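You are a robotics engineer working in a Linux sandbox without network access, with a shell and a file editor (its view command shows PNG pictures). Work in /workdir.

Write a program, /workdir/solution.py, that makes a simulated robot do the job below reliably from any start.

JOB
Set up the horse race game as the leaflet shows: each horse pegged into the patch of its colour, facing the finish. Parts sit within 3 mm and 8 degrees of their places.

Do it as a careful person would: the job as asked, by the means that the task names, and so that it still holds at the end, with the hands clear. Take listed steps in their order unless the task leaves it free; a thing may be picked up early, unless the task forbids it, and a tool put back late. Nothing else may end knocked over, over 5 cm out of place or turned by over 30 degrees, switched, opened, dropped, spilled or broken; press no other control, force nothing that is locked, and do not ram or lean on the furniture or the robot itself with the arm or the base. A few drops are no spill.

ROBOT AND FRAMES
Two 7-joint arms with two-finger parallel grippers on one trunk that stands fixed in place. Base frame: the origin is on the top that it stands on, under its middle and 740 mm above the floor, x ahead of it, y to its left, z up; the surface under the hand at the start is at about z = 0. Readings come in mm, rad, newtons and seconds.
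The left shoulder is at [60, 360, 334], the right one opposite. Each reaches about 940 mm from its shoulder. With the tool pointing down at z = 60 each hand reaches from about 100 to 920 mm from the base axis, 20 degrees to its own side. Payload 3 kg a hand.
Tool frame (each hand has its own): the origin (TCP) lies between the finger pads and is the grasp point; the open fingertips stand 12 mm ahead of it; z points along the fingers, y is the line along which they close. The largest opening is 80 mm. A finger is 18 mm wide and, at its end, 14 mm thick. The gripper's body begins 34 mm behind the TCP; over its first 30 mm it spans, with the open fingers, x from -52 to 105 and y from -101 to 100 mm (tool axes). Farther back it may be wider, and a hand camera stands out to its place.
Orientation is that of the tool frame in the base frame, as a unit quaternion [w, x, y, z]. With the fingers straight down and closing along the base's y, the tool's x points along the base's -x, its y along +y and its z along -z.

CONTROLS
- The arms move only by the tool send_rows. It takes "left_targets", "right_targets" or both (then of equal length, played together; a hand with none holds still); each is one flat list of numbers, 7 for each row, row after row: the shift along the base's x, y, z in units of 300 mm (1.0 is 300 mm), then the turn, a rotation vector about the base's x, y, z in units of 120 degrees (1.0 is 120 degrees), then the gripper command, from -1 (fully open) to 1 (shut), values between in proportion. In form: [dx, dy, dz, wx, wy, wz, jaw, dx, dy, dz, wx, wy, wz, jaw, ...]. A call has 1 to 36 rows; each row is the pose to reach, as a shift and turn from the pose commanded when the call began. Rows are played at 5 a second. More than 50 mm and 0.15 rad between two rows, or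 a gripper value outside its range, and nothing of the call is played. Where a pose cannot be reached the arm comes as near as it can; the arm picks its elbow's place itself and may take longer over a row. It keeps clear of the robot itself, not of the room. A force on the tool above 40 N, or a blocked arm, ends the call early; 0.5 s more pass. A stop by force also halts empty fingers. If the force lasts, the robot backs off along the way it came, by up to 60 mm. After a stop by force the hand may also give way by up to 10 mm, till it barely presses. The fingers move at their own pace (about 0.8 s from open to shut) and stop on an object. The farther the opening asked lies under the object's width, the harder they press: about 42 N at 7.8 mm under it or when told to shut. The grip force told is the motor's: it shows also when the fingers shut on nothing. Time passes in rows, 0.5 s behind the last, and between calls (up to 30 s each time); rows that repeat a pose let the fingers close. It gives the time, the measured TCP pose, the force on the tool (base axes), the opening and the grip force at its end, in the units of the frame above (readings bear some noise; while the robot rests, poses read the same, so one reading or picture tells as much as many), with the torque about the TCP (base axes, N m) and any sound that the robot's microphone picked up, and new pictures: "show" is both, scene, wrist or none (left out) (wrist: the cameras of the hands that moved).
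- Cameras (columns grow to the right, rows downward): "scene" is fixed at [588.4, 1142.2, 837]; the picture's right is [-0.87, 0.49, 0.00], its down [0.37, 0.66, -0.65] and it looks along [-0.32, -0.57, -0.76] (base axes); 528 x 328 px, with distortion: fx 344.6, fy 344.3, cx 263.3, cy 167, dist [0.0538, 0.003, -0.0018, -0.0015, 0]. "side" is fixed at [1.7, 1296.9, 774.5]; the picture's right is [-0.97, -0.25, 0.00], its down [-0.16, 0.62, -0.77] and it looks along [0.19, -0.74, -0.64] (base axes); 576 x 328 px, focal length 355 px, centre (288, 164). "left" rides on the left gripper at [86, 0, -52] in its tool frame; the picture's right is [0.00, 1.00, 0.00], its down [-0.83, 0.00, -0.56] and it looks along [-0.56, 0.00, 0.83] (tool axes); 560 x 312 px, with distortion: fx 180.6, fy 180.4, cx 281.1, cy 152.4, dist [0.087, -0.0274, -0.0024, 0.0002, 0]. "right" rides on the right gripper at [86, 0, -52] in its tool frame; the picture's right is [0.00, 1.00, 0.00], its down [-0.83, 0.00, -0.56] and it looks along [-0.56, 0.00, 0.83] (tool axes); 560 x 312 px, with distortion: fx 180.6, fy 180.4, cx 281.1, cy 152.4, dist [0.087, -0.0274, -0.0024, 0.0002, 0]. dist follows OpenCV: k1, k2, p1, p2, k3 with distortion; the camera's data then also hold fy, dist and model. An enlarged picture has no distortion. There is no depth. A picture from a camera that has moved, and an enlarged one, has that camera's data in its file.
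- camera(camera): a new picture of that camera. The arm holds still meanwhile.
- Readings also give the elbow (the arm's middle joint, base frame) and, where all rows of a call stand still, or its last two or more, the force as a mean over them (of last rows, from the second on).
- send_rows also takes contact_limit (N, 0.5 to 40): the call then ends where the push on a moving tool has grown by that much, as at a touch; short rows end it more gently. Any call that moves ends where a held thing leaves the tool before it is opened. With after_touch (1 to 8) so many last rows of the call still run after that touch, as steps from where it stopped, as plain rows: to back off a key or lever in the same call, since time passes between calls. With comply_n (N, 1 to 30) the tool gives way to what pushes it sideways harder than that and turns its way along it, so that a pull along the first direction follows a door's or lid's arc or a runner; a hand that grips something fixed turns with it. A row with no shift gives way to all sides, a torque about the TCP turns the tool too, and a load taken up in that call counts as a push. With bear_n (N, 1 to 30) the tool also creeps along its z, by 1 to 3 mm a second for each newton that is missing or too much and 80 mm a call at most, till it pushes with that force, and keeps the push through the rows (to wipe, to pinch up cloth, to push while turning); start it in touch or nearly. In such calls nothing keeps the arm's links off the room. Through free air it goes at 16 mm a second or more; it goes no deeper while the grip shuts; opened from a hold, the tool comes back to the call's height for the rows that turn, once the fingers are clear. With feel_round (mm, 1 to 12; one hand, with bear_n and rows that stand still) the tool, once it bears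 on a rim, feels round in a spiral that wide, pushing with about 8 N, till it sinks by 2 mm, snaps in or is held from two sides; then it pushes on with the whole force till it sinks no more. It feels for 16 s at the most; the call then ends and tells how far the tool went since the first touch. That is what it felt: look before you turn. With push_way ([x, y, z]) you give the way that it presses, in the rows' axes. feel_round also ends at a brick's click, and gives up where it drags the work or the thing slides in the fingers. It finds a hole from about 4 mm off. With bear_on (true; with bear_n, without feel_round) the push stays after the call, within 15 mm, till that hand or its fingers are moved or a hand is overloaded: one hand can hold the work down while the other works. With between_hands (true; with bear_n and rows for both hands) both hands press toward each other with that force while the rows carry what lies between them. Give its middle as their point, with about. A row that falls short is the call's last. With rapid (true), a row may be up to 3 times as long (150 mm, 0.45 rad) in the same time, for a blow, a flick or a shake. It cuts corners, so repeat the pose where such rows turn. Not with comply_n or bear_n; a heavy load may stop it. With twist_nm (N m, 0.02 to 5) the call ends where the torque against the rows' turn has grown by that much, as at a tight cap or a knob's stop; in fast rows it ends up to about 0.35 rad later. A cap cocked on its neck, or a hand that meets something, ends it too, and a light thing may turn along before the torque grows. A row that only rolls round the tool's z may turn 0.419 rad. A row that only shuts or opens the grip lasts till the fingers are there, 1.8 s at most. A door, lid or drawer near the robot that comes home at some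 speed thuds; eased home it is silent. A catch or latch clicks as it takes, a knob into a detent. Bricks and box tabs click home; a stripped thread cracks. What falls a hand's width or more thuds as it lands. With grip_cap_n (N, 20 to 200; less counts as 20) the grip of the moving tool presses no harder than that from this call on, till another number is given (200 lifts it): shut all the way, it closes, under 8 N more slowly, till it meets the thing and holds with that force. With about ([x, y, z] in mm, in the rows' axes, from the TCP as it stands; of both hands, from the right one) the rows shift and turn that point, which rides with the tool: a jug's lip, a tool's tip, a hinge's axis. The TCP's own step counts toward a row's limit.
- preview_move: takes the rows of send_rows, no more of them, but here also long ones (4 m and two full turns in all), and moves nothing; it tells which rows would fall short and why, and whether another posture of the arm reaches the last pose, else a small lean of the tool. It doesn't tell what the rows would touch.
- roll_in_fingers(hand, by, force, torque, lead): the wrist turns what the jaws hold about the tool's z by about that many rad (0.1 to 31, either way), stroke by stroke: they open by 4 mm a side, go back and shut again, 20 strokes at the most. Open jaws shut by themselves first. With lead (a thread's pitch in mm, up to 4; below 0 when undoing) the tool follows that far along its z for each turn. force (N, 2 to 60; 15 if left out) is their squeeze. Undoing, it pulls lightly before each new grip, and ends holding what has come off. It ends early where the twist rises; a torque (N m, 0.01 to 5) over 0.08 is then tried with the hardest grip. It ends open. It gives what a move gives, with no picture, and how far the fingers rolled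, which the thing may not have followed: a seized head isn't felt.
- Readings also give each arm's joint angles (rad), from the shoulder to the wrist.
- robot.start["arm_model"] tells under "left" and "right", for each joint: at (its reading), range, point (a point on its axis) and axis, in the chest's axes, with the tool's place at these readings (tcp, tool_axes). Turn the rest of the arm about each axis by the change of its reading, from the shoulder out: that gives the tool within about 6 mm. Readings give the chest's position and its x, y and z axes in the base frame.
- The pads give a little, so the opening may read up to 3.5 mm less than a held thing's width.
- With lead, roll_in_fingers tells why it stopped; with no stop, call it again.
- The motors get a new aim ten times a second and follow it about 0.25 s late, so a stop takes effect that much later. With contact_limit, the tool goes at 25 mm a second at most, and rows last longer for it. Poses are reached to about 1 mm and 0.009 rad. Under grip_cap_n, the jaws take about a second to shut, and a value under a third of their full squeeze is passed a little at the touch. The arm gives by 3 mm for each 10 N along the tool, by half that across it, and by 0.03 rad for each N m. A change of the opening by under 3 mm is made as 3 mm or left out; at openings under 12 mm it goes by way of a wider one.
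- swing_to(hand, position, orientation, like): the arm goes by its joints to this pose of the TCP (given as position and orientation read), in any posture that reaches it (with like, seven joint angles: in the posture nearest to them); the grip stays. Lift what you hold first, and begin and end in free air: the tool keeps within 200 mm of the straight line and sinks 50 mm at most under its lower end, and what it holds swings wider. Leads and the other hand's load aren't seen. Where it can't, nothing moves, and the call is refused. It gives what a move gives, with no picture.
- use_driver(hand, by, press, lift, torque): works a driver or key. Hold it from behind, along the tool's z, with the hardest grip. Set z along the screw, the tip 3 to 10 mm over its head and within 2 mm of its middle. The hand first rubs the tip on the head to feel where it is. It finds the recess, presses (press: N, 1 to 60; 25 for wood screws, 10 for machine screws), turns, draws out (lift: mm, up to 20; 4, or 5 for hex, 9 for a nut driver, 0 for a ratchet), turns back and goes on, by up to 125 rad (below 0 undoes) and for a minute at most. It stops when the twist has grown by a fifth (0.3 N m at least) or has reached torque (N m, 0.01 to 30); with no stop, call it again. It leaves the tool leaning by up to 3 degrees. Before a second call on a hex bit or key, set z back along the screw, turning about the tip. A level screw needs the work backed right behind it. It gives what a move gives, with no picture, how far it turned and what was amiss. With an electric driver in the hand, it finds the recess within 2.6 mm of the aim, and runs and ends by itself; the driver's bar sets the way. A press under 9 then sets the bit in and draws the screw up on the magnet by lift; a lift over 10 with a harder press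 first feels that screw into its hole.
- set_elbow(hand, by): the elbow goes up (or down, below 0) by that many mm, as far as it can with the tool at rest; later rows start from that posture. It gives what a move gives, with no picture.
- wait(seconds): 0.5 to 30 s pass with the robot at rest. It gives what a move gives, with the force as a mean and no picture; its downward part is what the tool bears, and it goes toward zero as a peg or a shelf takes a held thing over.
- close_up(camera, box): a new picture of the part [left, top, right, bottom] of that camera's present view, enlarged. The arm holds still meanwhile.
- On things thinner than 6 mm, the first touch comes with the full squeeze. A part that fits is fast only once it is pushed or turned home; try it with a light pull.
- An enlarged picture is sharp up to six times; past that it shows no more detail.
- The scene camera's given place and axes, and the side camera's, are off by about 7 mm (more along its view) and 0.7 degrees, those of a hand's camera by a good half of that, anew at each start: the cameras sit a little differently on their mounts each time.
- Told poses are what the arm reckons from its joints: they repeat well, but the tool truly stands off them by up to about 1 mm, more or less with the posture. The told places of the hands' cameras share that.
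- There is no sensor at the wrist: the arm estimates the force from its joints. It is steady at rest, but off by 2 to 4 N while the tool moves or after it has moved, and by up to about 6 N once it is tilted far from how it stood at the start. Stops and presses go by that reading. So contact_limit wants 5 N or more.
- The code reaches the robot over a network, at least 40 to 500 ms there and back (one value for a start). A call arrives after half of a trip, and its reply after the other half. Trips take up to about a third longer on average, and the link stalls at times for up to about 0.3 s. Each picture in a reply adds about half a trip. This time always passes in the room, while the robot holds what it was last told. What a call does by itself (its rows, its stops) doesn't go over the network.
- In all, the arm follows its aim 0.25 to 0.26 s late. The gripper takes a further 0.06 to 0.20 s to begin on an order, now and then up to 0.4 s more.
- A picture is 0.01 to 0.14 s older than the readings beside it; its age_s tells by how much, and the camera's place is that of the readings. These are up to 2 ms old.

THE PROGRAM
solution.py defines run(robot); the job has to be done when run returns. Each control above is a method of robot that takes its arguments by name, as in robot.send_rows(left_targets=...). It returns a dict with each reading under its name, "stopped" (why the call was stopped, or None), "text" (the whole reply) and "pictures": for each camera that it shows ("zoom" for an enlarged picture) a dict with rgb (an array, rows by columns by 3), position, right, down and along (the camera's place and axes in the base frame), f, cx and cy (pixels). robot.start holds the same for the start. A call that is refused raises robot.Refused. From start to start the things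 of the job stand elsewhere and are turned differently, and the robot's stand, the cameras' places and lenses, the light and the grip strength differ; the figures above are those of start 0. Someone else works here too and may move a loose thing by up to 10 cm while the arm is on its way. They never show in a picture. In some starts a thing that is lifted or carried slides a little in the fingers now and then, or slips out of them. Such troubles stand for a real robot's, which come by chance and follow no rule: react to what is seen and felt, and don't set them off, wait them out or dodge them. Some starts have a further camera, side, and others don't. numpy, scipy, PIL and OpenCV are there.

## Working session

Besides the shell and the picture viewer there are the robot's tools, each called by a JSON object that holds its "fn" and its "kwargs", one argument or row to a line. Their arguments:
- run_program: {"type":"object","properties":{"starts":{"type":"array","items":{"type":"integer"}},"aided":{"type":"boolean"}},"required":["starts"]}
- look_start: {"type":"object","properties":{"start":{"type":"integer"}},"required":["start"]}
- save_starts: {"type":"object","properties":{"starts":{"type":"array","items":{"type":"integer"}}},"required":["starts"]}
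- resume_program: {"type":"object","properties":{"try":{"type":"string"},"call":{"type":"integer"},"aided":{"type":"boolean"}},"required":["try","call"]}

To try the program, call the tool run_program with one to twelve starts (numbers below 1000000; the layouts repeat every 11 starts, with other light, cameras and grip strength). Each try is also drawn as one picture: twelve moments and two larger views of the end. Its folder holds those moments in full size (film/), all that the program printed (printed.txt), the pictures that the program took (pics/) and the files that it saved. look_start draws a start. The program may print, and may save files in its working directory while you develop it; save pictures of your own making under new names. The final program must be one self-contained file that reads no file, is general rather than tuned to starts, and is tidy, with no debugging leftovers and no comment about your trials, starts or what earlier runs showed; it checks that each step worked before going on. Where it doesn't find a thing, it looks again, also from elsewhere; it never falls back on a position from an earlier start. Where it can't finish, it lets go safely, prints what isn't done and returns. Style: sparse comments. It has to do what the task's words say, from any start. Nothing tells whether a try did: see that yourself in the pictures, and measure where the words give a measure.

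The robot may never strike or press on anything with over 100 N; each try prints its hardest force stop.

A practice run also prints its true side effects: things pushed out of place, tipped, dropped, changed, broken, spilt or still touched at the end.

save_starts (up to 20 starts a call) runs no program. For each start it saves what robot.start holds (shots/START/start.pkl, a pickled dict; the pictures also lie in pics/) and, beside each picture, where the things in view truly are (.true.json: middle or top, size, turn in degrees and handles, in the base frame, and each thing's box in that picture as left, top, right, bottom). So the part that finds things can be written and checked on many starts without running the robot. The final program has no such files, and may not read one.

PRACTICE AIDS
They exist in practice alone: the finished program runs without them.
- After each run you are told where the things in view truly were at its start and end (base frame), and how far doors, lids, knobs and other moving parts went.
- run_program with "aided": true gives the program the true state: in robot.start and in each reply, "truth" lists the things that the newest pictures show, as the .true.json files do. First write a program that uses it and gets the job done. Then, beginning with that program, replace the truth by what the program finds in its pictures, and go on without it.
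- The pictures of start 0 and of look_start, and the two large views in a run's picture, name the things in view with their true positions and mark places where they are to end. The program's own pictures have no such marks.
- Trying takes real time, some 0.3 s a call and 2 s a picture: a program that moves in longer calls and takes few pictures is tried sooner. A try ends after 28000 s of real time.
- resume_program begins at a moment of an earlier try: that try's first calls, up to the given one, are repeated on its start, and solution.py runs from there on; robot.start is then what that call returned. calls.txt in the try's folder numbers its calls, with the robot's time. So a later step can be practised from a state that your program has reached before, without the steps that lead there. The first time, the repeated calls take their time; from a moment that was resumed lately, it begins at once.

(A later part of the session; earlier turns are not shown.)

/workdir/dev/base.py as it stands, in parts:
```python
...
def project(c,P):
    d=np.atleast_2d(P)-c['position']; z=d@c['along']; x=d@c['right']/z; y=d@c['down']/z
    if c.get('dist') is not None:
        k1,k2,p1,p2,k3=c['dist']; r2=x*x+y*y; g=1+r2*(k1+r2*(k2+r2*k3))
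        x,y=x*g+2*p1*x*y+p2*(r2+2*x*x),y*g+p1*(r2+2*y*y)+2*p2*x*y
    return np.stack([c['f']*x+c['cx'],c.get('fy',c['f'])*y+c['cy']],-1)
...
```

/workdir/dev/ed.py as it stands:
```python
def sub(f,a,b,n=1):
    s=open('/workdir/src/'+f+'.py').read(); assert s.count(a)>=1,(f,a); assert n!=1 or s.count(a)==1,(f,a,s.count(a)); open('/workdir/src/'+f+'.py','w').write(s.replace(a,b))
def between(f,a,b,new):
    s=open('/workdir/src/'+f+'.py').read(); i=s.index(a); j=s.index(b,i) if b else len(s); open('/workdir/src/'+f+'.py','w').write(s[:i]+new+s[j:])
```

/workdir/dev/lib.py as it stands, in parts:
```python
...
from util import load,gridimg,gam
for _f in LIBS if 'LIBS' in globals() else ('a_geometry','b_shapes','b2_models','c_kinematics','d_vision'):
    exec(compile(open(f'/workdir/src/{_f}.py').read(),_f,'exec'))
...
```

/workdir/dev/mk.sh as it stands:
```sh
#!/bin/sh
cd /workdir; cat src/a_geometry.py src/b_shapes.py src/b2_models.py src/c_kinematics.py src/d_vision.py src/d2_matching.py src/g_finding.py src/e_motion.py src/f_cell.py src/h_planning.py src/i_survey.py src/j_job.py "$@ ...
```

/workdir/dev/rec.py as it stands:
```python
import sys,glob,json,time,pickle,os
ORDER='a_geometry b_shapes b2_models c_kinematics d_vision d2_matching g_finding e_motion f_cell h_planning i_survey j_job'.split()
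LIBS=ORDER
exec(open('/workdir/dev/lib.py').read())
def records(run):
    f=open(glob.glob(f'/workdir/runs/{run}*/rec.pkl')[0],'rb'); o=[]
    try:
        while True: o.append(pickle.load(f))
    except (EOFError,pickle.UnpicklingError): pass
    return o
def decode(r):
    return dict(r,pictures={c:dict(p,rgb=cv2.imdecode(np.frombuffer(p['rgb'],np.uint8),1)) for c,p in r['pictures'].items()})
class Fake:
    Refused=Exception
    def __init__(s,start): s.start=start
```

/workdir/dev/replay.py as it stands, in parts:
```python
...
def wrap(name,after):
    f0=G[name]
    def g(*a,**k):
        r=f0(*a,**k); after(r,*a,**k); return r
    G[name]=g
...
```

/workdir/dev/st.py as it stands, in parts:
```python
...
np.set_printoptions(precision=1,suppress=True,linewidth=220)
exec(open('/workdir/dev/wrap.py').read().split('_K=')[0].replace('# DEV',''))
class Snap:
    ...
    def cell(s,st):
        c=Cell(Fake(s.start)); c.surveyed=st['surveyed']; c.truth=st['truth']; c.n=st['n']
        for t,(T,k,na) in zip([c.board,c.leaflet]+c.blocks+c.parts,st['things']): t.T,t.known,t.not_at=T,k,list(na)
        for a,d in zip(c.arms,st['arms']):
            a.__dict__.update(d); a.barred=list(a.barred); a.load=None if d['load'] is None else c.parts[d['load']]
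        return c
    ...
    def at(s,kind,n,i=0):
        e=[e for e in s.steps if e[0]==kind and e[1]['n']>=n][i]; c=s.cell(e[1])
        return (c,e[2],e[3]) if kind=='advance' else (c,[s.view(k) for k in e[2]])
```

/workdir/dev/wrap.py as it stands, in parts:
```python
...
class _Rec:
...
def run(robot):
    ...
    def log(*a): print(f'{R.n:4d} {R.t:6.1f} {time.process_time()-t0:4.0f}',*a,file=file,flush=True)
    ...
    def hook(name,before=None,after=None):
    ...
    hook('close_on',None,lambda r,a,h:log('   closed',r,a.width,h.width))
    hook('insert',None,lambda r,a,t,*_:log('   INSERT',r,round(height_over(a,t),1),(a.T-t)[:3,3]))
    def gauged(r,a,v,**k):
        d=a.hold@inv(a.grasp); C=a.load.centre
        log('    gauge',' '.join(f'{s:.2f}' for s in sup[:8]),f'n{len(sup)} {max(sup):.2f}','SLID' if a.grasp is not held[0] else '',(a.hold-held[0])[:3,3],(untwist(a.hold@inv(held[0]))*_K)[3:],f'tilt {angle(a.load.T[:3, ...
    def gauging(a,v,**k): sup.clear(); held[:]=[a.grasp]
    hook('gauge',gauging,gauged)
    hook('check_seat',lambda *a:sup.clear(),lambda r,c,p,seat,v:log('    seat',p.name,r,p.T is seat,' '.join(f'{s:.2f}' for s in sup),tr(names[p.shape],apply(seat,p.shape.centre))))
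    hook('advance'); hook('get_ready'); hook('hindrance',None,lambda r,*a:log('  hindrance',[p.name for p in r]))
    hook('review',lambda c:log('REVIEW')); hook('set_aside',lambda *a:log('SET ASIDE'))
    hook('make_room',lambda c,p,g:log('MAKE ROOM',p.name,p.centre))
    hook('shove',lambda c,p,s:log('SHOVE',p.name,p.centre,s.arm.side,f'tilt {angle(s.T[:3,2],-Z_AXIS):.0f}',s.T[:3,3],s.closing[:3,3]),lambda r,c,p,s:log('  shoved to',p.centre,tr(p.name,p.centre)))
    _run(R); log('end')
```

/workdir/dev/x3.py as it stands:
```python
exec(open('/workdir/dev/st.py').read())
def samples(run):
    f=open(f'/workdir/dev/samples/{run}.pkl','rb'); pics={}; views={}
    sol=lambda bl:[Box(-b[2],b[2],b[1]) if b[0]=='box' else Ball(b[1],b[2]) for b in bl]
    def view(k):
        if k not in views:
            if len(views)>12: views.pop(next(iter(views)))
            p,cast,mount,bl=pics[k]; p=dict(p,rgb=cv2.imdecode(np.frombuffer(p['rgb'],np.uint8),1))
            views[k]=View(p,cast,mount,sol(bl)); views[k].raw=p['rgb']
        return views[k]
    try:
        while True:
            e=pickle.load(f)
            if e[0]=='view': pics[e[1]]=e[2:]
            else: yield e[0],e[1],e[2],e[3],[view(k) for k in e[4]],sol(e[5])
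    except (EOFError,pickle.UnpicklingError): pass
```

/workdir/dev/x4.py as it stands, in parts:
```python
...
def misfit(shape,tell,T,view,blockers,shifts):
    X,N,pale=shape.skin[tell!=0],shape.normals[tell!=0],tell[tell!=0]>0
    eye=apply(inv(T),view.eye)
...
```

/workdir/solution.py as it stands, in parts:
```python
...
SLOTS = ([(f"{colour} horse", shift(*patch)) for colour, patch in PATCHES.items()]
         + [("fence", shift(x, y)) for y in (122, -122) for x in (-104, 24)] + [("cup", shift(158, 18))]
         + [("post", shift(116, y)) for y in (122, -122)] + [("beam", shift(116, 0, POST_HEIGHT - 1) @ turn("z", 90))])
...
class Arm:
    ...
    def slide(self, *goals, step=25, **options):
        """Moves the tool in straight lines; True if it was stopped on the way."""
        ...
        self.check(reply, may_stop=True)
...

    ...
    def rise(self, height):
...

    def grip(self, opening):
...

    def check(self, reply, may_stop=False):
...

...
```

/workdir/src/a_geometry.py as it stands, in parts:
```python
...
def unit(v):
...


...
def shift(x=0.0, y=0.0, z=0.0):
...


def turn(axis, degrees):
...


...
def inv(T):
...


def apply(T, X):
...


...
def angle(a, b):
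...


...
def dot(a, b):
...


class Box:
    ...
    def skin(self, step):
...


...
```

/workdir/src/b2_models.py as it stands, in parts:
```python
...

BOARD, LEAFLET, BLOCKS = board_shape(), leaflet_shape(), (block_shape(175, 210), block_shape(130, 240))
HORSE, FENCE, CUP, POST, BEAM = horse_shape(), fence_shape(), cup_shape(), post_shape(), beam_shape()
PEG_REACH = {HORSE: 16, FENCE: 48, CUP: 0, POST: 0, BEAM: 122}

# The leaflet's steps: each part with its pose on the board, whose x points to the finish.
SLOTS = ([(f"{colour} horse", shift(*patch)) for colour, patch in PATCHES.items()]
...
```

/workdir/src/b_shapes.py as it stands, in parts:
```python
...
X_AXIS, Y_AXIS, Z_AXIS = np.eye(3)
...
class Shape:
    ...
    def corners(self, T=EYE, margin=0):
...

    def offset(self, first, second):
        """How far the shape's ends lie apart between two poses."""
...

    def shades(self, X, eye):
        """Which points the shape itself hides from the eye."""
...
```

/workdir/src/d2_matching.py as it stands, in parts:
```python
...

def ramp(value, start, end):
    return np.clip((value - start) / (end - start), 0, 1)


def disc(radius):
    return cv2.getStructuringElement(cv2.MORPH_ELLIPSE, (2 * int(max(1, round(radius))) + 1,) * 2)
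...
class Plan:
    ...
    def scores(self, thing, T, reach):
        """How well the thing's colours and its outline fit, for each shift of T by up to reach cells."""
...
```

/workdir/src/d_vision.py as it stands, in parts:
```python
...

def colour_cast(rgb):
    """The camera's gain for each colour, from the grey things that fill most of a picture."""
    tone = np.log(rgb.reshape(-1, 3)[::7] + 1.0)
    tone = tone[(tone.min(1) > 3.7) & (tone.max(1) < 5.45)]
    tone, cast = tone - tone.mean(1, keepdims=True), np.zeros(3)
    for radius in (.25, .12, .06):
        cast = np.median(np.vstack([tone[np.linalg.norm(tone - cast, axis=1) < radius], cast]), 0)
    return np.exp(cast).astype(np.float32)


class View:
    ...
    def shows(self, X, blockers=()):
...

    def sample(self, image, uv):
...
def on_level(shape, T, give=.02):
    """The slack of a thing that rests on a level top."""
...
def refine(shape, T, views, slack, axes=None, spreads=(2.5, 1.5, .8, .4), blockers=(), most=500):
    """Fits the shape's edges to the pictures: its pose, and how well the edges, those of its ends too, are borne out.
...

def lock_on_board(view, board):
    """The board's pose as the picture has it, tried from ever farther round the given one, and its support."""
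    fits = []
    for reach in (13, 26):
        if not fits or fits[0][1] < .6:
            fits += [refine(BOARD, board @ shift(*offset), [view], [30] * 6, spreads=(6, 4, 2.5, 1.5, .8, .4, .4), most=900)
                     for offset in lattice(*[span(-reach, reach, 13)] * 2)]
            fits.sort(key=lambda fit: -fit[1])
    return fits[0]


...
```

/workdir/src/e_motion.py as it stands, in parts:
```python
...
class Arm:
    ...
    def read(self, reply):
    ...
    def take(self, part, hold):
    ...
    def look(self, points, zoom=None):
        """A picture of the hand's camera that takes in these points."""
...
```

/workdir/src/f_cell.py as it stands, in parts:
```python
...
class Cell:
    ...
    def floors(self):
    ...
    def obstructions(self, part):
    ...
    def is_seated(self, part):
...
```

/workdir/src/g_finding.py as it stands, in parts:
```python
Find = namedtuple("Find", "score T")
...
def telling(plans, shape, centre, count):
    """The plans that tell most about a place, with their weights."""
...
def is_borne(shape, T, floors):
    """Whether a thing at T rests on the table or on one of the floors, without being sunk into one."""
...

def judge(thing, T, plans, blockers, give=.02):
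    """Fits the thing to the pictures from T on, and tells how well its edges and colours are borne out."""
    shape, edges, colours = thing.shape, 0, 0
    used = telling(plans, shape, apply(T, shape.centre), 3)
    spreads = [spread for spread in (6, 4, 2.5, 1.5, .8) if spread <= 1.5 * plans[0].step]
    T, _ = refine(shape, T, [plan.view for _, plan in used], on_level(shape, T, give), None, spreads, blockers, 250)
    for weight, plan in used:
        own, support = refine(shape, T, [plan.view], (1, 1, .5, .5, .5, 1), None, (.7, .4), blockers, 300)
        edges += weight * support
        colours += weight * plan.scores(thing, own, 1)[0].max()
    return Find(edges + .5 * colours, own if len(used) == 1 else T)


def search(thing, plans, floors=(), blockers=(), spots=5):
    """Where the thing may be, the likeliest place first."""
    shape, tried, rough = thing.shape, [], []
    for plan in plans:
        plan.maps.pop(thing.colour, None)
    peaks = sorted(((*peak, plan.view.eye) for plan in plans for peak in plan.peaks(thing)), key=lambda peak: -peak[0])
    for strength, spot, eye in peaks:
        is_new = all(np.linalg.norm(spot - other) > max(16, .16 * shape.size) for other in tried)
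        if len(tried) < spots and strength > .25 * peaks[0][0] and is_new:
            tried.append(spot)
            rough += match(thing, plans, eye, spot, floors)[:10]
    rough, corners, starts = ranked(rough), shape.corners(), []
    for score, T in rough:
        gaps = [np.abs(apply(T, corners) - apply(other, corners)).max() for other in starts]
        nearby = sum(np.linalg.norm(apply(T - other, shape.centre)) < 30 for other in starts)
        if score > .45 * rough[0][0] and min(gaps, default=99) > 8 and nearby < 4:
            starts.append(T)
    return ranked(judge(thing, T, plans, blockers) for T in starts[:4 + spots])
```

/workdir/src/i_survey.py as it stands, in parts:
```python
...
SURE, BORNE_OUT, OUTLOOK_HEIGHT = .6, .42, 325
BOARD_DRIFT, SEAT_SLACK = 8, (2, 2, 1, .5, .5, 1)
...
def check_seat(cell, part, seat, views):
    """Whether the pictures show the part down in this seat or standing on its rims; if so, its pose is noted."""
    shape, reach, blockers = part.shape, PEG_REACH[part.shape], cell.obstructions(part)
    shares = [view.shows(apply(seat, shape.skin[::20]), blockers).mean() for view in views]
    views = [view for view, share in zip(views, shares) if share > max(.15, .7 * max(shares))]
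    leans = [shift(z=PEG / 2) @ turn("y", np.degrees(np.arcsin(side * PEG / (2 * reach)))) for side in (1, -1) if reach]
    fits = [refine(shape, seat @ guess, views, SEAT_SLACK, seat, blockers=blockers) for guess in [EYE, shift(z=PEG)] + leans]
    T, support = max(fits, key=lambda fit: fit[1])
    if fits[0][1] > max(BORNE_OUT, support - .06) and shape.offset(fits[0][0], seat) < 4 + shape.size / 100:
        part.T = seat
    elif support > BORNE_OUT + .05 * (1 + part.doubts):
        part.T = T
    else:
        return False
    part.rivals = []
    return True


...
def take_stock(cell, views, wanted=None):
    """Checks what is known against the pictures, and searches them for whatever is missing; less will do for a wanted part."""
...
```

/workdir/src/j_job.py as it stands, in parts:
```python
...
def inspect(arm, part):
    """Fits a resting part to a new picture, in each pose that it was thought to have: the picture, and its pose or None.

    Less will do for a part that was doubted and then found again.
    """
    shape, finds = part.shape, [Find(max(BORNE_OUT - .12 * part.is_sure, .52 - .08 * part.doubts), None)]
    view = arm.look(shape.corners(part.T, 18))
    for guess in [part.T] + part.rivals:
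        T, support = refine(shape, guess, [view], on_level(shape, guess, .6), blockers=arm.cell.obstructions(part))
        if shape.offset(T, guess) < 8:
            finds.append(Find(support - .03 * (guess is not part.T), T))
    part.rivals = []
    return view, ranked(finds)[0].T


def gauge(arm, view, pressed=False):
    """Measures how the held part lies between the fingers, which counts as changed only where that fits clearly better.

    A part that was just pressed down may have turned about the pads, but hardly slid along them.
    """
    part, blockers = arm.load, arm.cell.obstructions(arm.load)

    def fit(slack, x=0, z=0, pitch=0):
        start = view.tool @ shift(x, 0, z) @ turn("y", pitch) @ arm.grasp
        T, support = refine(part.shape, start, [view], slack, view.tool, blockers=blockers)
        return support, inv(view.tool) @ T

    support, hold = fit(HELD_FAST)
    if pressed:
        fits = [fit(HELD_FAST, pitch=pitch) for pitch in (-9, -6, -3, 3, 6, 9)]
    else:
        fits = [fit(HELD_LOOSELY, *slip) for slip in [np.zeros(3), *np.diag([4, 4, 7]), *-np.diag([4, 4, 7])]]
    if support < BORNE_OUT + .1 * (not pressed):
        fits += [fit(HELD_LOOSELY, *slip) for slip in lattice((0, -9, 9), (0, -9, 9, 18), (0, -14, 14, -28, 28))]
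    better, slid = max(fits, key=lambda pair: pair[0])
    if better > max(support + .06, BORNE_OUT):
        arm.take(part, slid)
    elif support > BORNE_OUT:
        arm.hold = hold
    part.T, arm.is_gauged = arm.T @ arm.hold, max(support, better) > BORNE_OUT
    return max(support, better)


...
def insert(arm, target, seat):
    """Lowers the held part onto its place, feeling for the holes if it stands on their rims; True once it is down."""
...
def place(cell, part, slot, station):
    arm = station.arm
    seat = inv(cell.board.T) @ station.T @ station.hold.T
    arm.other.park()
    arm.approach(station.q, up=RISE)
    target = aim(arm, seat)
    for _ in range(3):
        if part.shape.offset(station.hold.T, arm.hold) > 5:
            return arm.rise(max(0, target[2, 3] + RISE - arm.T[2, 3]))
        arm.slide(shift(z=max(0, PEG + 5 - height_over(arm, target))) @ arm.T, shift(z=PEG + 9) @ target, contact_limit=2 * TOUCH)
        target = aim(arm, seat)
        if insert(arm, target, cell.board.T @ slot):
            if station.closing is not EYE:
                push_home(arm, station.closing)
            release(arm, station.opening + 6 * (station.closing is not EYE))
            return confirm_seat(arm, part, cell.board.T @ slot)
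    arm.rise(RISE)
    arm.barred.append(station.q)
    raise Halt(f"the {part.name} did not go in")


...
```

```bash
cd /workdir; cat > /tmp/e.py <<'E'
exec(open('/workdir/dev/ed.py').read())
sub('b2_models','''BOARD, LEAFLET, BLOCKS =''','''# Fence and beam have much the same outline upside down. Their tells are spots that are pale (1) or coloured (-1),
# as parted by a limit on the ratio of a pixel's weakest to its strongest channel.
Flip = namedtuple("Flip", "T tells limit")


def fence_flip(shape):
    x, y, z = shape.skin.T
    over_pegs = (z > 29.9) & (np.hypot(np.abs(x) - 48, y) < 3)
    return Flip(shift(z=30) @ turn("x", 180), np.where(shape.colours == "wood", -1, over_pegs), .8)


def beam_flip(shape):
    reading, lettered = -shape.skin[:, 0] * shape.normals[:, 1], (shape.colours == "") & (np.abs(shape.skin[:, 2] - 13) < 8.5)
    stems = np.abs(reading[:, None] - [-60.5, -36, -21, -8, 7, 48, 61]).min(1) < 1.6
    return Flip(shift(z=26) @ turn("x", 180), lettered * np.where(np.abs(reading + 28) < 4, -1, stems), .66)


BOARD, LEAFLET, BLOCKS =''')
sub('b2_models','''BEAM: 122}
''','''BEAM: 122}
FLIPS = {FENCE: fence_flip(FENCE), BEAM: beam_flip(BEAM)}
''')
sub('d2_matching','''def ramp(value, start, end):
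    return np.clip((value - start) / (end - start), 0, 1)


''','')
sub('d_vision','''def colour_cast(rgb):''','''def ramp(value, start, end):
    return np.clip((value - start) / (end - start), 0, 1)


def colour_cast(rgb):''')
sub('d_vision','''def lock_on_board(''','''def misfit(shape, T, view, blockers):
    """How many of the shape's tells the picture belies, and how many it shows."""
    _, tells, limit = FLIPS[shape]
    X, normals, eye = shape.skin[tells != 0], shape.normals[tells != 0], apply(inv(T), view.eye)
    shown = view.shows(apply(T, X + .5 * normals), blockers) & ~shape.shades(X + .55 * normals, eye)
    weight = shown * ramp(dot(normals, unit(eye - X)), .15, 1)
    rgb = view.sample(view.rgb, view.project(apply(T, X + np.arange(-3, 4)[:, None, None] * X_AXIS * (shape is BEAM)))) + 5
    paleness = ramp(rgb.min(-1) / rgb.max(-1), limit - .06, limit + .06)
    return np.array([(np.abs(paleness - (tells[tells != 0] > 0)) @ weight).min(), weight.sum()])


def right_way_up(shape, T, views, blockers):
    """T itself, or the same outline upside down if the colours clearly speak for that."""
    if shape not in FLIPS or not views:
        return T
    flipped = T @ FLIPS[shape].T
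    (wrong, shown), (wrong_if_flipped, _) = (sum(misfit(shape, P, view, blockers) for view in views) for P in (T, flipped))
    return flipped if wrong - wrong_if_flipped > 3 + shown / 12 else T


def lock_on_board(''')
E
python /tmp/e.py; cat dev/lib.py; cat > dev/x6.py <<'E'
exec(open('/workdir/dev/x3.py').read())
rows={}
for run in sys.argv[1:]:
  for ctx,n,name,T,views,bl in samples(run):
    if name=='post': continue
    shape={'fence':FENCE,'beam':BEAM}[name]; F=FLIPS[shape].T
    if ctx=='seat':
        shares=[v.shows(apply(T,shape.skin[::20]),bl).mean() for v in views]; views=[v for v,s in zip(views,shares) if s>max(.15,.7*max(shares))]
        T=refine(shape,T,views,SEAT_SLACK,T,blockers=bl)[0]
    a,b=(sum(misfit(shape,P,v,bl) for v in views) for P in (T,T@F))
    flip=right_way_up(shape,T,views,bl) is not T; P=T@F; back=right_way_up(shape,P,views,bl) is not P
    rows.setdefault((name,ctx),[]).append((flip,back))
    if flip or (not back and a[1]+b[1]>0): print(run,n,ctx,name,f'tilt {angle(T[:3,2],Z_AXIS):.0f}',a,b,'FLIP' if flip else 'undecided')
for k,v in rows.items(): print(k,len(v),np.sum(v,0))
E
cat dev/replay.out | grep calls; python dev/x6.py $(ls dev/samples | sed 's/.pkl//')
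```

```text
import sys,glob,json,time,pickle,os
sys.path.insert(0,'/workdir/dev')
from util import load,gridimg,gam
for _f in LIBS if 'LIBS' in globals() else ('a_geometry','b_shapes','b2_models','c_kinematics','d_vision'):
    exec(compile(open(f'/workdir/src/{_f}.py').read(),_f,'exec'))
np.set_printoptions(precision=2,suppress=True,linewidth=200)
K=np.array([1,1,1,57.3,57.3,57.3])
def getview(path,mount=EYE,width=80):
    c=load(path); v=View(c,1,mount); v.raw=c['rgb']; v.blockers=[b.at(v.tool) for b in PALM[:3]+fingers(width)]; return v
def rectv(v,T,w,h,s):
    g=lattice((np.arange(int(h*s))+.5)/s-h/2,(np.arange(int(w*s))+.5)/s-w/2).reshape(int(h*s),int(w*s),2)
    X=apply(T,np.stack([g[...,1],0*g[...,0],-g[...,0]],-1)); uv=v.project(X).astype(np.float32)
    return cv2.remap(v.raw,uv[...,0],uv[...,1],cv2.INTER_CUBIC)
def draw(v,items,z=2,blockers=(),im=None):
    im=cv2.resize(gam(v.raw,.75),None,fx=z,fy=z,interpolation=cv2.INTER_CUBIC) if im is None else im
    for shape,T in items:
        L=visible_lines(shape,T,v,blockers,3000)
        for u,s in zip(v.project(apply(T,L[0])),L[3]):
            cv2.circle(im,(int(((u[0]+.5)*z-.5)*16),int(((u[1]+.5)*z-.5)*16)),14 if z>1 else 8,(0,255,0) if s else (0,255,255),-1,cv2.LINE_AA,4)
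    return im
def save(ims,cols,path='/workdir/dev/g.png'):
    H=max(i.shape[0] for i in ims); W=max(i.shape[1] for i in ims); o=[]
    for i in ims: c=np.zeros((H,W,3),np.uint8); c[:i.shape[0],:i.shape[1]]=i; o.append(c)
    while len(o)%cols: o.append(np.zeros_like(o[0]))
    cv2.imwrite(path,np.vstack([np.hstack(o[i:i+cols]) for i in range(0,len(o),cols)])[...,::-1])
042_start995 calls 452
042_start994 calls 444
042_start1000 calls 462
042_start997 calls 501
042_start1000 460 seat beam tilt 1 [0.  1.1] [1.1 2.2] undecided
042_start1001 296 stock fence tilt 90 [ 1.2 13.6] [0.2 0.7] undecided
042_start1001 357 stock beam tilt 0 [ 4.5 24.1] [ 7.3 15.5] undecided
042_start994 70 stock fence tilt 180 [67.1 84.7] [ 0.  32.9] FLIP
042_start994 115 stock fence tilt 180 [133.7 178.1] [ 0.  60.1] FLIP
042_start994 318 inspect fence tilt 180 [24.4 35.5] [ 0.  11.7] FLIP
042_start994 322 gauge fence tilt 180 [18.6 18.9] [ 0.  10.7] FLIP
042_start994 329 gauge fence tilt 129 [18.9 18.9] [ 0.  10.7] FLIP
042_start994 337 gauge fence tilt 129 [14.3 14.3] [ 0.1 30.5] FLIP
042_start994 345 gauge fence tilt 4 [13.3 14.3] [ 0.7 30.5] FLIP
042_start994 347 gauge fence tilt 4 [12.5 14.3] [ 2.7 30.6] FLIP
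042_start994 349 gauge fence tilt 4 [12.6 14.3] [ 1.5 30.6] FLIP
042_start994 355 seat fence tilt 0 [15.3 16.4] [ 0.6 28.1] FLIP
042_start994 381 seat fence tilt 0 [ 8.2 11.6] [ 2.6 37.7] FLIP
042_start994 442 seat fence tilt 0 [ 7.4 10.3] [ 2.1 38.6] FLIP
('fence', 'stock') 45 [ 2 37]
('beam', 'stock') 16 [ 0 13]
('fence', 'inspect') 23 [ 1 22]
('fence', 'gauge') 97 [ 6 91]
('fence', 'seat') 52 [ 3 49]
('beam', 'inspect') 4 [0 0]
('beam', 'gauge') 17 [0 0]
('beam', 'seat') 8 [0 2]
```

```bash
cd /workdir; cat > /tmp/e.py <<'E'
exec(open('/workdir/dev/ed.py').read())
between('g_finding','def judge(','def search(','''def judge(thing, T, plans, blockers, give=.02):
    """Fits the thing to the pictures from T on, and tells how well its edges and colours are borne out."""
    shape, edges, colours = thing.shape, 0, 0
    used = telling(plans, shape, apply(T, shape.centre), 3)
    views, spreads = [plan.view for _, plan in used], [spread for spread in (6, 4, 2.5, 1.5, .8) if spread <= 1.5 * plans[0].step]
    fitted, _ = refine(shape, T, views, on_level(shape, T, give), None, spreads, blockers, 250)
    T = right_way_up(shape, fitted, views, blockers)
    for weight, plan in used:
        own, support = refine(shape, T, [plan.view], (1, 1, .5, .5, .5, 1), None, (.7, .4), blockers, 300)
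        edges += weight * support
        colours += weight * plan.scores(thing, own, 1)[0].max()
    floats = T is not fitted and not is_borne(shape, T, blockers)
    return Find(edges + .5 * colours - .2 * floats, own if len(used) == 1 else T)


''')
sub('i_survey','''    if fits[0][1] > max(BORNE_OUT, support - .06) and shape.offset(fits[0][0], seat) < 4 + shape.size / 100:
        part.T = seat
''','''    down = right_way_up(shape, fits[0][0], views, blockers)
    if fits[0][1] > max(BORNE_OUT, support - .06) and shape.offset(down, seat) < 4 + shape.size / 100:
        part.T = seat
''')
sub('i_survey','''        part.T = T
    else:
        return False''','''        part.T = right_way_up(shape, T, views, blockers)
    else:
        return False''')
sub('j_job','''    view = arm.look(shape.corners(part.T, 18))
    for guess in [part.T] + part.rivals:
        T, support = refine(shape, guess, [view], on_level(shape, guess, .6), blockers=arm.cell.obstructions(part))
        if shape.offset(T, guess) < 8:
            finds.append(Find(support - .03 * (guess is not part.T), T))
''','''    view, blockers = arm.look(shape.corners(part.T, 18)), arm.cell.obstructions(part)
    for guess in [part.T] + part.rivals:
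        T, support = refine(shape, guess, [view], on_level(shape, guess, .6), blockers=blockers)
        if shape.offset(T, guess) < 8:
            finds.append(Find(support - .03 * (guess is not part.T), right_way_up(shape, T, [view], blockers)))
''')
sub('j_job','''    part.T, arm.is_gauged = arm.T @ arm.hold, max(support, better) > BORNE_OUT
''','''    seen, arm.is_gauged = view.tool @ arm.hold, max(support, better) > BORNE_OUT
    if arm.is_gauged and right_way_up(part.shape, seen, [view], blockers) is not seen:
        arm.take(part, arm.hold @ FLIPS[part.shape].T)
    part.T = arm.T @ arm.hold
''')
sub('j_job','''        if insert(arm, target, cell.board.T @ slot):
''','''        if part.shape.offset(station.hold.T, arm.hold) <= 5 and insert(arm, target, cell.board.T @ slot):
''')
E
python /tmp/e.py; cat dev/ed.py; diff -r src src_bak12 | head -150; cat dev/replay.out | grep calls
```

```text
def sub(f,a,b,n=1):
    s=open('/workdir/src/'+f+'.py').read(); assert s.count(a)>=1,(f,a); assert n!=1 or s.count(a)==1,(f,a,s.count(a)); open('/workdir/src/'+f+'.py','w').write(s.replace(a,b))
def between(f,a,b,new):
    s=open('/workdir/src/'+f+'.py').read(); i=s.index(a); j=s.index(b,i) if b else len(s); open('/workdir/src/'+f+'.py','w').write(s[:i]+new+s[j:])
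diff -r src/b2_models.py src_bak12/b2_models.py
112,128d111
< # Fence and beam have much the same outline upside down. Their tells are spots that are pale (1) or coloured (-1),
< # as parted by a limit on the ratio of a pixel's weakest to its strongest channel.
< Flip = namedtuple("Flip", "T tells limit")
< 
< 
< def fence_flip(shape):
<     x, y, z = shape.skin.T
<     over_pegs = (z > 29.9) & (np.hypot(np.abs(x) - 48, y) < 3)
<     return Flip(shift(z=30) @ turn("x", 180), np.where(shape.colours == "wood", -1, over_pegs), .8)
< 
< 
< def beam_flip(shape):
<     reading, lettered = -shape.skin[:, 0] * shape.normals[:, 1], (shape.colours == "") & (np.abs(shape.skin[:, 2] - 13) < 8.5)
<     stems = np.abs(reading[:, None] - [-60.5, -36, -21, -8, 7, 48, 61]).min(1) < 1.6
<     return Flip(shift(z=26) @ turn("x", 180), lettered * np.where(np.abs(reading + 28) < 4, -1, stems), .66)
< 
< 
132d114
< FLIPS = {FENCE: fence_flip(FENCE), BEAM: beam_flip(BEAM)}
diff -r src/d2_matching.py src_bak12/d2_matching.py
10a11,14
> def ramp(value, start, end):
>     return np.clip((value - start) / (end - start), 0, 1)
> 
> 
diff -r src/d_vision.py src_bak12/d_vision.py
5,8d4
< def ramp(value, start, end):
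<     return np.clip((value - start) / (end - start), 0, 1)
< 
< 
113,132d108
< 
< 
< def misfit(shape, T, view, blockers):
<     """How many of the shape's tells the picture belies, and how many it shows."""
<     _, tells, limit = FLIPS[shape]
<     X, normals, eye = shape.skin[tells != 0], shape.normals[tells != 0], apply(inv(T), view.eye)
<     shown = view.shows(apply(T, X + .5 * normals), blockers) & ~shape.shades(X + .55 * normals, eye)
<     weight = shown * ramp(dot(normals, unit(eye - X)), .15, 1)
<     rgb = view.sample(view.rgb, view.project(apply(T, X + np.arange(-3, 4)[:, None, None] * X_AXIS * (shape is BEAM)))) + 5
<     paleness = ramp(rgb.min(-1) / rgb.max(-1), limit - .06, limit + .06)
<     return np.array([(np.abs(paleness - (tells[tells != 0] > 0)) @ weight).min(), weight.sum()])
< 
< 
< def right_way_up(shape, T, views, blockers):
<     """T itself, or the same outline upside down if the colours clearly speak for that."""
<     if shape not in FLIPS or not views:
<         return T
<     flipped = T @ FLIPS[shape].T
<     (wrong, shown), (wrong_if_flipped, _) = (sum(misfit(shape, P, view, blockers) for view in views) for P in (T, flipped))
<     return flipped if wrong - wrong_if_flipped > 3 + shown / 12 else T
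diff -r src/g_finding.py src_bak12/g_finding.py
95,97c95,96
<     views, spreads = [plan.view for _, plan in used], [spread for spread in (6, 4, 2.5, 1.5, .8) if spread <= 1.5 * plans[0].step]
<     fitted, _ = refine(shape, T, views, on_level(shape, T, give), None, spreads, blockers, 250)
<     T = right_way_up(shape, fitted, views, blockers)
---
>     spreads = [spread for spread in (6, 4, 2.5, 1.5, .8) if spread <= 1.5 * plans[0].step]
>     T, _ = refine(shape, T, [plan.view for _, plan in used], on_level(shape, T, give), None, spreads, blockers, 250)
102,103c101
<     floats = T is not fitted and not is_borne(shape, T, blockers)
<     return Find(edges + .5 * colours - .2 * floats, own if len(used) == 1 else T)
---
>     return Find(edges + .5 * colours, own if len(used) == 1 else T)
diff -r src/i_survey.py src_bak12/i_survey.py
137,138c137
<     down = right_way_up(shape, fits[0][0], views, blockers)
<     if fits[0][1] > max(BORNE_OUT, support - .06) and shape.offset(down, seat) < 4 + shape.size / 100:
---
>     if fits[0][1] > max(BORNE_OUT, support - .06) and shape.offset(fits[0][0], seat) < 4 + shape.size / 100:
141c140
<         part.T = right_way_up(shape, T, views, blockers)
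---
>         part.T = T
diff -r src/j_job.py src_bak12/j_job.py
16c16
<     view, blockers = arm.look(shape.corners(part.T, 18)), arm.cell.obstructions(part)
---
>     view = arm.look(shape.corners(part.T, 18))
18c18
<         T, support = refine(shape, guess, [view], on_level(shape, guess, .6), blockers=blockers)
---
>         T, support = refine(shape, guess, [view], on_level(shape, guess, .6), blockers=arm.cell.obstructions(part))
20c20
<             finds.append(Find(support - .03 * (guess is not part.T), right_way_up(shape, T, [view], blockers)))
---
>             finds.append(Find(support - .03 * (guess is not part.T), T))
49,52c49
<     seen, arm.is_gauged = view.tool @ arm.hold, max(support, better) > BORNE_OUT
<     if arm.is_gauged and right_way_up(part.shape, seen, [view], blockers) is not seen:
<         arm.take(part, arm.hold @ FLIPS[part.shape].T)
<     part.T = arm.T @ arm.hold
---
>     part.T, arm.is_gauged = arm.T @ arm.hold, max(support, better) > BORNE_OUT
199c196
<         if part.shape.offset(station.hold.T, arm.hold) <= 5 and insert(arm, target, cell.board.T @ slot):
---
>         if insert(arm, target, cell.board.T @ slot):
042_start995 calls 452
042_start994 calls 444
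042_start1000 calls 462
042_start997 calls 501
```

```bash
cd /workdir; ps aux | grep replay | head; cat dev/replay.out | tail -5; cat > dev/x7.py <<'E'
exec(open('/workdir/dev/st.py').read())
for spec in sys.argv[1:]:
    run,n,name=spec.split(':'); S=Snap(run); c,views=S.at('stock',int(n)); t=time.time()
    take_stock(c,views)
    print(spec,c.n,len(views),f'{time.time()-t:.0f}s')
    for p in c.parts:
        if name in p.name and p.known and not c.is_seated(p):
            ts=[t for t in c.truth if name in t['name']]; t=min(ts,key=lambda t:np.linalg.norm(p.centre-t['centre'])) if ts else {}
            print('  ',p.name,p.centre,'up',p.T[:3,2],'x',p.T[:3,0],len(p.rivals),'| true',t.get('centre'),t.get('yaw'),t.get('tilt'))
            if p.shape in FLIPS: print('      ',[(misfit(p.shape,p.T,v,c.floors()),misfit(p.shape,p.T@FLIPS[p.shape].T,v,c.floors())) for v in views if misfit(p.shape,p.T,v,c.floors())[1]>0])
E
python dev/x7.py 042_start994:70:fence 024_start110:860:beam 024_start110:943:beam 024_start109:884:beam 024_start106:472:beam
```

```text
agent     5821  0.0  0.0   3528  2352 ?        S    23:35   0:00 xargs -P2 -n1 python dev/replay.py
agent     5946  0.0  0.0   4320  2680 ?        S    23:45   0:00 grep replay
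Setback: the post slipped out
The game is set up.
042_start1000 calls 462
The game is set up.
042_start997 calls 501
042_start994:70:fence 70 5 65s
   fence [549.8  96.7  20. ] up [-0.  0.  1.] x [ 0.7  0.7 -0. ] 0 | true None None None
       [(array([ 4.2, 26.8]), array([37.4, 37.4]))]
   fence [316.9 102.7  30. ] up [-0. -0.  1.] x [ 0. -1. -0.] 0 | true None None None
       [(array([ 0. , 14.1]), array([20.4, 33.9])), (array([ 0. , 16.1]), array([29.3, 29.3])), (array([0. , 3.6]), array([20.2, 20.2]))]
   fence [225.6 103.   30. ] up [-0. -0.  1.] x [-0. -1. -0.] 0 | true None None None
       [(array([ 0. , 11.8]), array([37.3, 37.3])), (array([0. , 7.6]), array([16.1, 16.1])), (array([ 0. , 14.7]), array([32.6, 32.6])), (array([0. , 5.8]), array([38.7, 40.4]))]
   fence [271.3 102.8  30. ] up [-0.  0.  1.] x [ 0. -1.  0.] 2 | true None None None
       [(array([ 0., 13.]), array([18.1, 35.8])), (array([ 0. , 16.3]), array([28.7, 28.7])), (array([0. , 3.6]), array([20.2, 20.2]))]Traceback (most recent call last):
  File "/workdir/dev/x7.py", line 3, in <module>
    run,n,name=spec.split(':'); S=Snap(run); c,views=S.at('stock',int(n)); t=time.time()
                                  ~~~~^^^^^
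  File "<string>", line 6, in __init__
FileNotFoundError: [Errno 2] No such file or directory: '/workdir/runs/024_start110/rec.pkl'
```

```bash
cd /workdir; df -h . | tail -1; ps aux | grep replay | grep -v grep | wc -l; grep calls dev/replay.out; ls runs/*/rec.pkl | wc -l; ls runs/024_start110; cat dev/mk.sh
```

```text
/dev/vda        252G  7.8G   74G  10% /
3
042_start995 calls 452
042_start994 calls 444
042_start1000 calls 462
042_start997 calls 501
042_start992 calls 518
042_start1001 calls 576
042_start993 calls 449
64
calls.txt
film.png
log.txt
printed.txt
solution.py
#!/bin/sh
cd /workdir; cat src/a_geometry.py src/b_shapes.py src/b2_models.py src/c_kinematics.py src/d_vision.py src/d2_matching.py src/g_finding.py src/e_motion.py src/f_cell.py src/h_planning.py src/i_survey.py src/j_job.py "$@" > solution.py
```

```bash
cd /workdir; cat > dev/x8.py <<'E'
exec(open('/workdir/dev/x3.py').read())
F=shift(z=76)@turn('x',180)
for run in sys.argv[1:]:
  for ctx,n,name,T,views,bl in samples(run):
    if name!='post' or ctx=='stock' and T[2,2]>.9 or len(views)>3: continue
    sl=(2,2,2,.8,.8,.8)
    a=refine(POST,T,views,sl,T,blockers=bl)[1]
    b=[refine(POST,T@F@shift(z=z),views,sl,T,blockers=bl)[1] for z in (0,9,-9,2,-2)]
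    print(run,n,ctx,f'tilt {angle(T[:3,2],Z_AXIS):.0f} {a:.2f} flipped',' '.join(f'{x:.2f}' for x in b))
E
python dev/x8.py 042_start1000 042_start1001; grep -l "found post.*tilt 9" runs/03*/log.txt runs/04*/log.txt; grep -H "found beam" runs/02[5-9]*/log.txt runs/03*/log.txt runs/04*/log.txt | cut -c1-150 | head -30
```

```text
042_start1000 381 inspect tilt 0 0.64 flipped 0.49 0.39 0.50 0.49 0.48
042_start1000 385 gauge tilt 0 0.68 flipped 0.50 0.37 0.58 0.50 0.49
042_start1000 388 gauge tilt 0 0.64 flipped 0.45 0.33 0.53 0.45 0.45
042_start1000 390 gauge tilt 0 0.67 flipped 0.49 0.40 0.57 0.48 0.48
042_start1000 392 gauge tilt 1 0.71 flipped 0.56 0.49 0.61 0.56 0.57
042_start1000 395 seat tilt 0 0.66 flipped 0.50 0.40 0.51 0.51 0.50
042_start1000 399 inspect tilt 0 0.64 flipped 0.49 0.38 0.47 0.51 0.44
042_start1000 416 inspect tilt 0 0.64 flipped 0.49 0.39 0.48 0.50 0.45
042_start1000 420 gauge tilt 0 0.70 flipped 0.53 0.36 0.63 0.53 0.53
042_start1000 423 gauge tilt 0 0.64 flipped 0.48 0.38 0.53 0.48 0.49
042_start1000 425 gauge tilt 0 0.67 flipped 0.48 0.40 0.55 0.48 0.48
042_start1000 427 gauge tilt 0 0.71 flipped 0.60 0.49 0.59 0.59 0.59
042_start1000 430 seat tilt 0 0.66 flipped 0.48 0.39 0.49 0.48 0.51
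042_start1000 460 seat tilt 0 0.64 flipped 0.56 0.51 0.58 0.58 0.56
042_start1000 460 seat tilt 0 0.65 flipped 0.55 0.55 0.59 0.53 0.55
042_start1001 488 inspect tilt 0 0.69 flipped 0.57 0.51 0.52 0.55 0.58
042_start1001 492 inspect tilt 0 0.60 flipped 0.48 0.37 0.37 0.43 0.48
042_start1001 496 gauge tilt 0 0.72 flipped 0.62 0.51 0.61 0.63 0.62
042_start1001 500 gauge tilt 0 0.59 flipped 0.46 0.33 0.47 0.47 0.46
042_start1001 502 gauge tilt 0 0.59 flipped 0.49 0.40 0.47 0.49 0.49
042_start1001 504 gauge tilt 0 0.65 flipped 0.58 0.52 0.52 0.59 0.58
042_start1001 507 seat tilt 0 0.59 flipped 0.46 0.36 0.44 0.47 0.48
042_start1001 533 inspect tilt 0 0.67 flipped 0.57 0.44 0.54 0.57 0.56
042_start1001 537 gauge tilt 0 0.64 flipped 0.54 0.44 0.57 0.54 0.54
042_start1001 541 gauge tilt 0 0.55 flipped 0.44 0.33 0.45 0.44 0.44
042_start1001 543 gauge tilt 0 0.55 flipped 0.46 0.38 0.44 0.45 0.46
042_start1001 545 gauge tilt 0 0.64 flipped 0.53 0.51 0.56 0.52 0.53
042_start1001 548 seat tilt 0 0.59 flipped 0.50 0.36 0.46 0.52 0.49
042_start1001 574 seat tilt 0 0.56 flipped 0.52 0.44 0.51 0.51 0.51
042_start1001 574 seat tilt 0 0.65 flipped 0.53 0.42 0.60 0.52 0.53
runs/025_start0/log.txt: 206  360.4  115  found beam [432.6  96.4  13. ] tilt 0 0 | true [-0.6 -0.4 -0. ] yaw 92.0 tilt 0
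runs/025_start0/log.txt: 225  396.7  130  found beam [415.6  70.2   8. ] tilt 90 0 | true [-0.6 -0.2  5. ] yaw 88.0 tilt 66
runs/025_start0/log.txt: 243  436.7  147  found beam [417.   75.7   8. ] tilt 90 0 | true [-1.   0.3  0. ] yaw -91.0 tilt 90
runs/025_start1/log.txt: 223  435.4  154  found beam [ 463.5 -115.2   13. ] tilt 0 0 | true [0.5 0.2 6. ] yaw 108.0 tilt 7
runs/025_start1/log.txt: 241  474.0  181  found beam [ 424.9 -127.7   18.8] tilt 12 0 | true [1.1 0.7 0.2] yaw 100.0 tilt 12
runs/025_start1/log.txt: 257  521.1  198  found beam [ 420.4 -121.3   13. ] tilt 0 0 | true [ 0.6  1.3 -0. ] yaw 95.0 tilt 0
runs/025_start3/log.txt: 107  191.6   73  found beam [535.2 451.   13. ] tilt 0 0 | true [-1.2 -1.   0. ] yaw -33.0 tilt 0
runs/025_start3/log.txt: 123  227.3   87  found beam [534.4 451.3  13. ] tilt 0 0 | true [-0.4 -1.3  0. ] yaw -33.0 tilt 0
runs/025_start3/log.txt: 141  263.9  101  found beam [586.1 489.4  13. ] tilt 0 0 | true [-0.1 -1.4  0. ] yaw -33.0 tilt 0
runs/025_start7/log.txt: 153  315.6  110  found beam [409.2 -15.7  18.2] tilt 19 1 | true [-0.2  2.7 -0.2] yaw 103.0 tilt 8
runs/025_start7/log.txt: 172  384.1  127  found beam [346.1  -1.9   8. ] tilt 90 1 | true [ 0.9 -0.1  7. ] yaw 99.0 tilt 46
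runs/025_start7/log.txt: 192  436.3  144  found beam [380.8 -53.4   8. ] tilt 90 0 | true [2.2 0.4 0. ] yaw -93.0 tilt 90
runs/025_start9/log.txt: 272  471.3  142  found beam [391.   80.7   8. ] tilt 90 0 | true [-0.  -0.7 -0. ] yaw -92.0 tilt 90
runs/025_start9/log.txt: 288  511.4  159  found beam [346.6 102.7   8. ] tilt 90 0 | true [ 0.4 -1.7 -0. ] yaw -92.0 tilt 90
runs/025_start9/log.txt: 306  546.7  177  found beam [296.2  88.5   8. ] tilt 90 0 | true [-0.2 -0.5  0. ] yaw -93.0 tilt 90
runs/027_start330/log.txt: 686 1390.3  562  found beam [299.5 410.4  47.2] tilt 35 2 | true [ 16.5 -58.4  68.8] yaw -92.0 tilt 3
runs/027_start330/log.txt: 854 1738.3  693  found beam [323.3 475.5  76.1] tilt 98 2 | true [-1.3  4.5  7.9] yaw -44.0 tilt 13
runs/027_start330/log.txt: 961 1936.6  822  found beam [320.7 481.3  81.5] tilt 13 0 | true [ 1.3 -1.3  2.5] yaw -44.0 tilt 13
runs/027_start330/log.txt: 987 2001.7  828  found beam [313.7 360.5  29. ] tilt 90 0 | true [ 0.3 -0.5  1. ] yaw 92.0 tilt 90
runs/027_start330/log.txt:1043 2116.9  852  found beam [319.8 354.2  34. ] tilt 0 0 | true [-1.8 -0.2  1. ] yaw -93.0 tilt 180
runs/027_start330/log.txt:1065 2156.5  878  found beam [318.3 355.3  32.7] tilt 175 1 | true [-0.3 -1.3  2.3] yaw -93.0 tilt 180
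runs/027_start330/log.txt:1110 2260.8  908  found beam [315.4 364.   32.5] tilt 138 1 | true [2.6 0.  4.5] yaw 90.0 tilt 50
runs/027_start330/log.txt:1130 2323.8  980  found beam [318.5 352.6  29.1] tilt 101 3 | true [-0.5 -0.6  0.9] yaw 96.0 tilt 90
runs/027_start330/log.txt:1175 2420.5  999  found beam [316.8 354.1  34. ] tilt 0 0 | true [ 0.2 -1.1  1. ] yaw -92.0 tilt 0
runs/027_start330/log.txt:1214 2491.7 1018  found beam [315.4 354.2  34. ] tilt 0 0 | true [-0.4 -1.2  1. ] yaw -92.0 tilt 0
runs/027_start330/log.txt:1250 2545.8 1027  found beam [317.5 354.1  34. ] tilt 0 0 | true [-0.5 -0.1  1. ] yaw -92.0 tilt 0
runs/027_start330/log.txt:1286 2598.8 1036  found beam [315.7 353.5  34. ] tilt 0 1 | true [ 0.3 -0.5  1. ] yaw -92.0 tilt 0
runs/027_start330/log.txt:1322 2654.7 1045  found beam [315.6 353.8  34. ] tilt 0 1 | true [ 0.4 -0.8  1. ] yaw -92.0 tilt 0
runs/027_start330/log.txt:1358 2708.6 1055  found beam [315.4 353.4  34. ] tilt 0 1 | true [-0.4 -0.4  1. ] yaw -92.0 tilt 0
runs/027_start330/log.txt:1390 2760.1 1063  found beam [315.9 354.3  34. ] tilt 0 0 | true [ 0.1 -0.3  1. ] yaw -92.0 tilt 0
```

```bash
cd /workdir; pkill xargs; pkill -f replay.py; cat > dev/drops2.py <<'E'


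import random
_run2=run
SLOTS[:]=SLOTS[6:7]+SLOTS[11:]
def run(robot):
    G=globals(); rng=random.Random(int(robot.start['pictures']['scene']['rgb'].sum())); done=set(); p0=G['pick']
    def pick(cell,part,station):
        p0(cell,part,station); arm=station.arm
        if arm.load and part.name not in done:
            done.add(part.name); a=rng.choice([-1,1])*(55 if part.shape is not POST else 30)
            try:
                arm.rise(30)
                arm.slide(part.T@shift(*part.shape.centre)@turn('x',a)@shift(*-part.shape.centre)@inv(part.T)@arm.T,contact_limit=8)
            finally:
                G['LOG']('DROP',part.name,a,part.centre,part.T[:3,2])
                arm.grip(min(80,arm.width+30)); arm.grip(0); arm.check({'stopped':None})
    G['pick']=pick
    _run2(robot)
E
python - <<'E'
s=open('/workdir/dev/wrap.py').read()
s=s.replace("    hook('advance');","""    hook('right_way_up',None,lambda r,sh,T,v,b:r is not T and depth[-1:]!=['search'] and log('    FLIP',names[sh],depth[-1:],apply(T,sh.centre),r[:3,2]))
    hook('advance');""")
open('/workdir/dev/wrap.py','w').write(s)
E
sh dev/mk.sh dev/wrap.py dev/drops2.py; python -c "import ast;ast.parse(open('/workdir/solution.py').read())"
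```

```text
(no output)
```

{"fn": "run_program", "kwargs": {
  "starts": [1],
  "aided": true
}}

```text
start 1: the program ran to its end; ended at 1550 s after 785 calls; force stops 0; side effects: none; picture: runs/043_start1/film.png
truly, at the start (base frame, mm): race track board middle [361.0, 276.0, 11.0], turned -90.0 degrees; red horse middle [353.0, 211.0, 28.0], turned 156.0 degrees; blue horse middle [307.0, 754.0, 25.0], turned -60.0 degrees; yellow horse middle [467.0, 573.0, 25.0], turned 84.0 degrees; purple horse middle [162.0, 492.0, 25.0], turned -148.0 degrees; orange horse middle [464.0, 664.0, 25.0], turned 68.0 degrees; black horse middle [393.0, 682.0, 25.0], turned 173.0 degrees; white fence middle [216.0, -4.0, 30.0], turned -92.0 degrees; white fence middle [261.0, -5.0, 30.0], turned -92.0 degrees; white fence middle [123.0, -16.0, 20.0], turned 61.0 degrees; white fence middle [351.0, -9.0, 30.0], turned -92.0 degrees; striped post middle [408.0, 37.0, 58.0], turned -92.0 degrees; striped post middle [406.0, -11.0, 58.0], turned -92.0 degrees; little gold cup middle [547.0, 22.0, 25.0], turned 60.0 degrees; finish beam middle [347.0, -110.0, 13.0], turned -87.0 degrees; race game leaflet middle [620.0, 269.0, 133.0], turned -89.0 degrees
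truly, at the end (base frame, mm): race track board middle [361.0, 276.0, 11.0], turned -90.0 degrees; red horse middle [353.0, 211.0, 28.0], turned 156.0 degrees; blue horse middle [307.0, 754.0, 25.0], turned -60.0 degrees; yellow horse middle [467.0, 573.0, 25.0], turned 84.0 degrees; purple horse middle [162.0, 492.0, 25.0], turned -148.0 degrees; orange horse middle [464.0, 664.0, 25.0], turned 68.0 degrees; black horse middle [393.0, 682.0, 25.0], turned 173.0 degrees; white fence middle [216.0, -4.0, 30.0], turned -92.0 degrees; white fence middle [482.0, 381.0, 32.0], turned -90.0 degrees; white fence middle [123.0, -16.0, 20.0], turned 61.0 degrees; white fence middle [355.0, -45.0, 25.0], turned -47.0 degrees; striped post middle [483.0, 161.0, 60.0], turned -144.0 degrees; striped post middle [239.0, 160.0, 60.0], turned 1.0 degrees; little gold cup middle [547.0, 22.0, 25.0], turned 60.0 degrees; finish beam middle [361.0, 161.0, 110.0], turned -90.0 degrees
Setback: the fence slipped out
Setback: the post slipped out
Setback: the beam slipped out
Setback: the beam was not handed over
Setback: the beam was not handed over
Setback: the beam was not handed over
Setback: the beam was not handed over
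Setback: the beam was not handed over
Setback: the beam was not handed over
Setback: the beam was not handed over
Setback: the beam was not handed over
Setback: the beam was not handed over
Setback: the beam was not handed over
Setback: the beam was not handed over
Setback: the beam was not handed over
Setback: the beam was not handed over
Setback: the beam was not handed over
Setback: the beam was not handed over
Setback: the beam was not handed over
Setback: the beam was not handed over
Setback: the beam was not handed over
Setback: the beam was not handed over
The game is set up.
```

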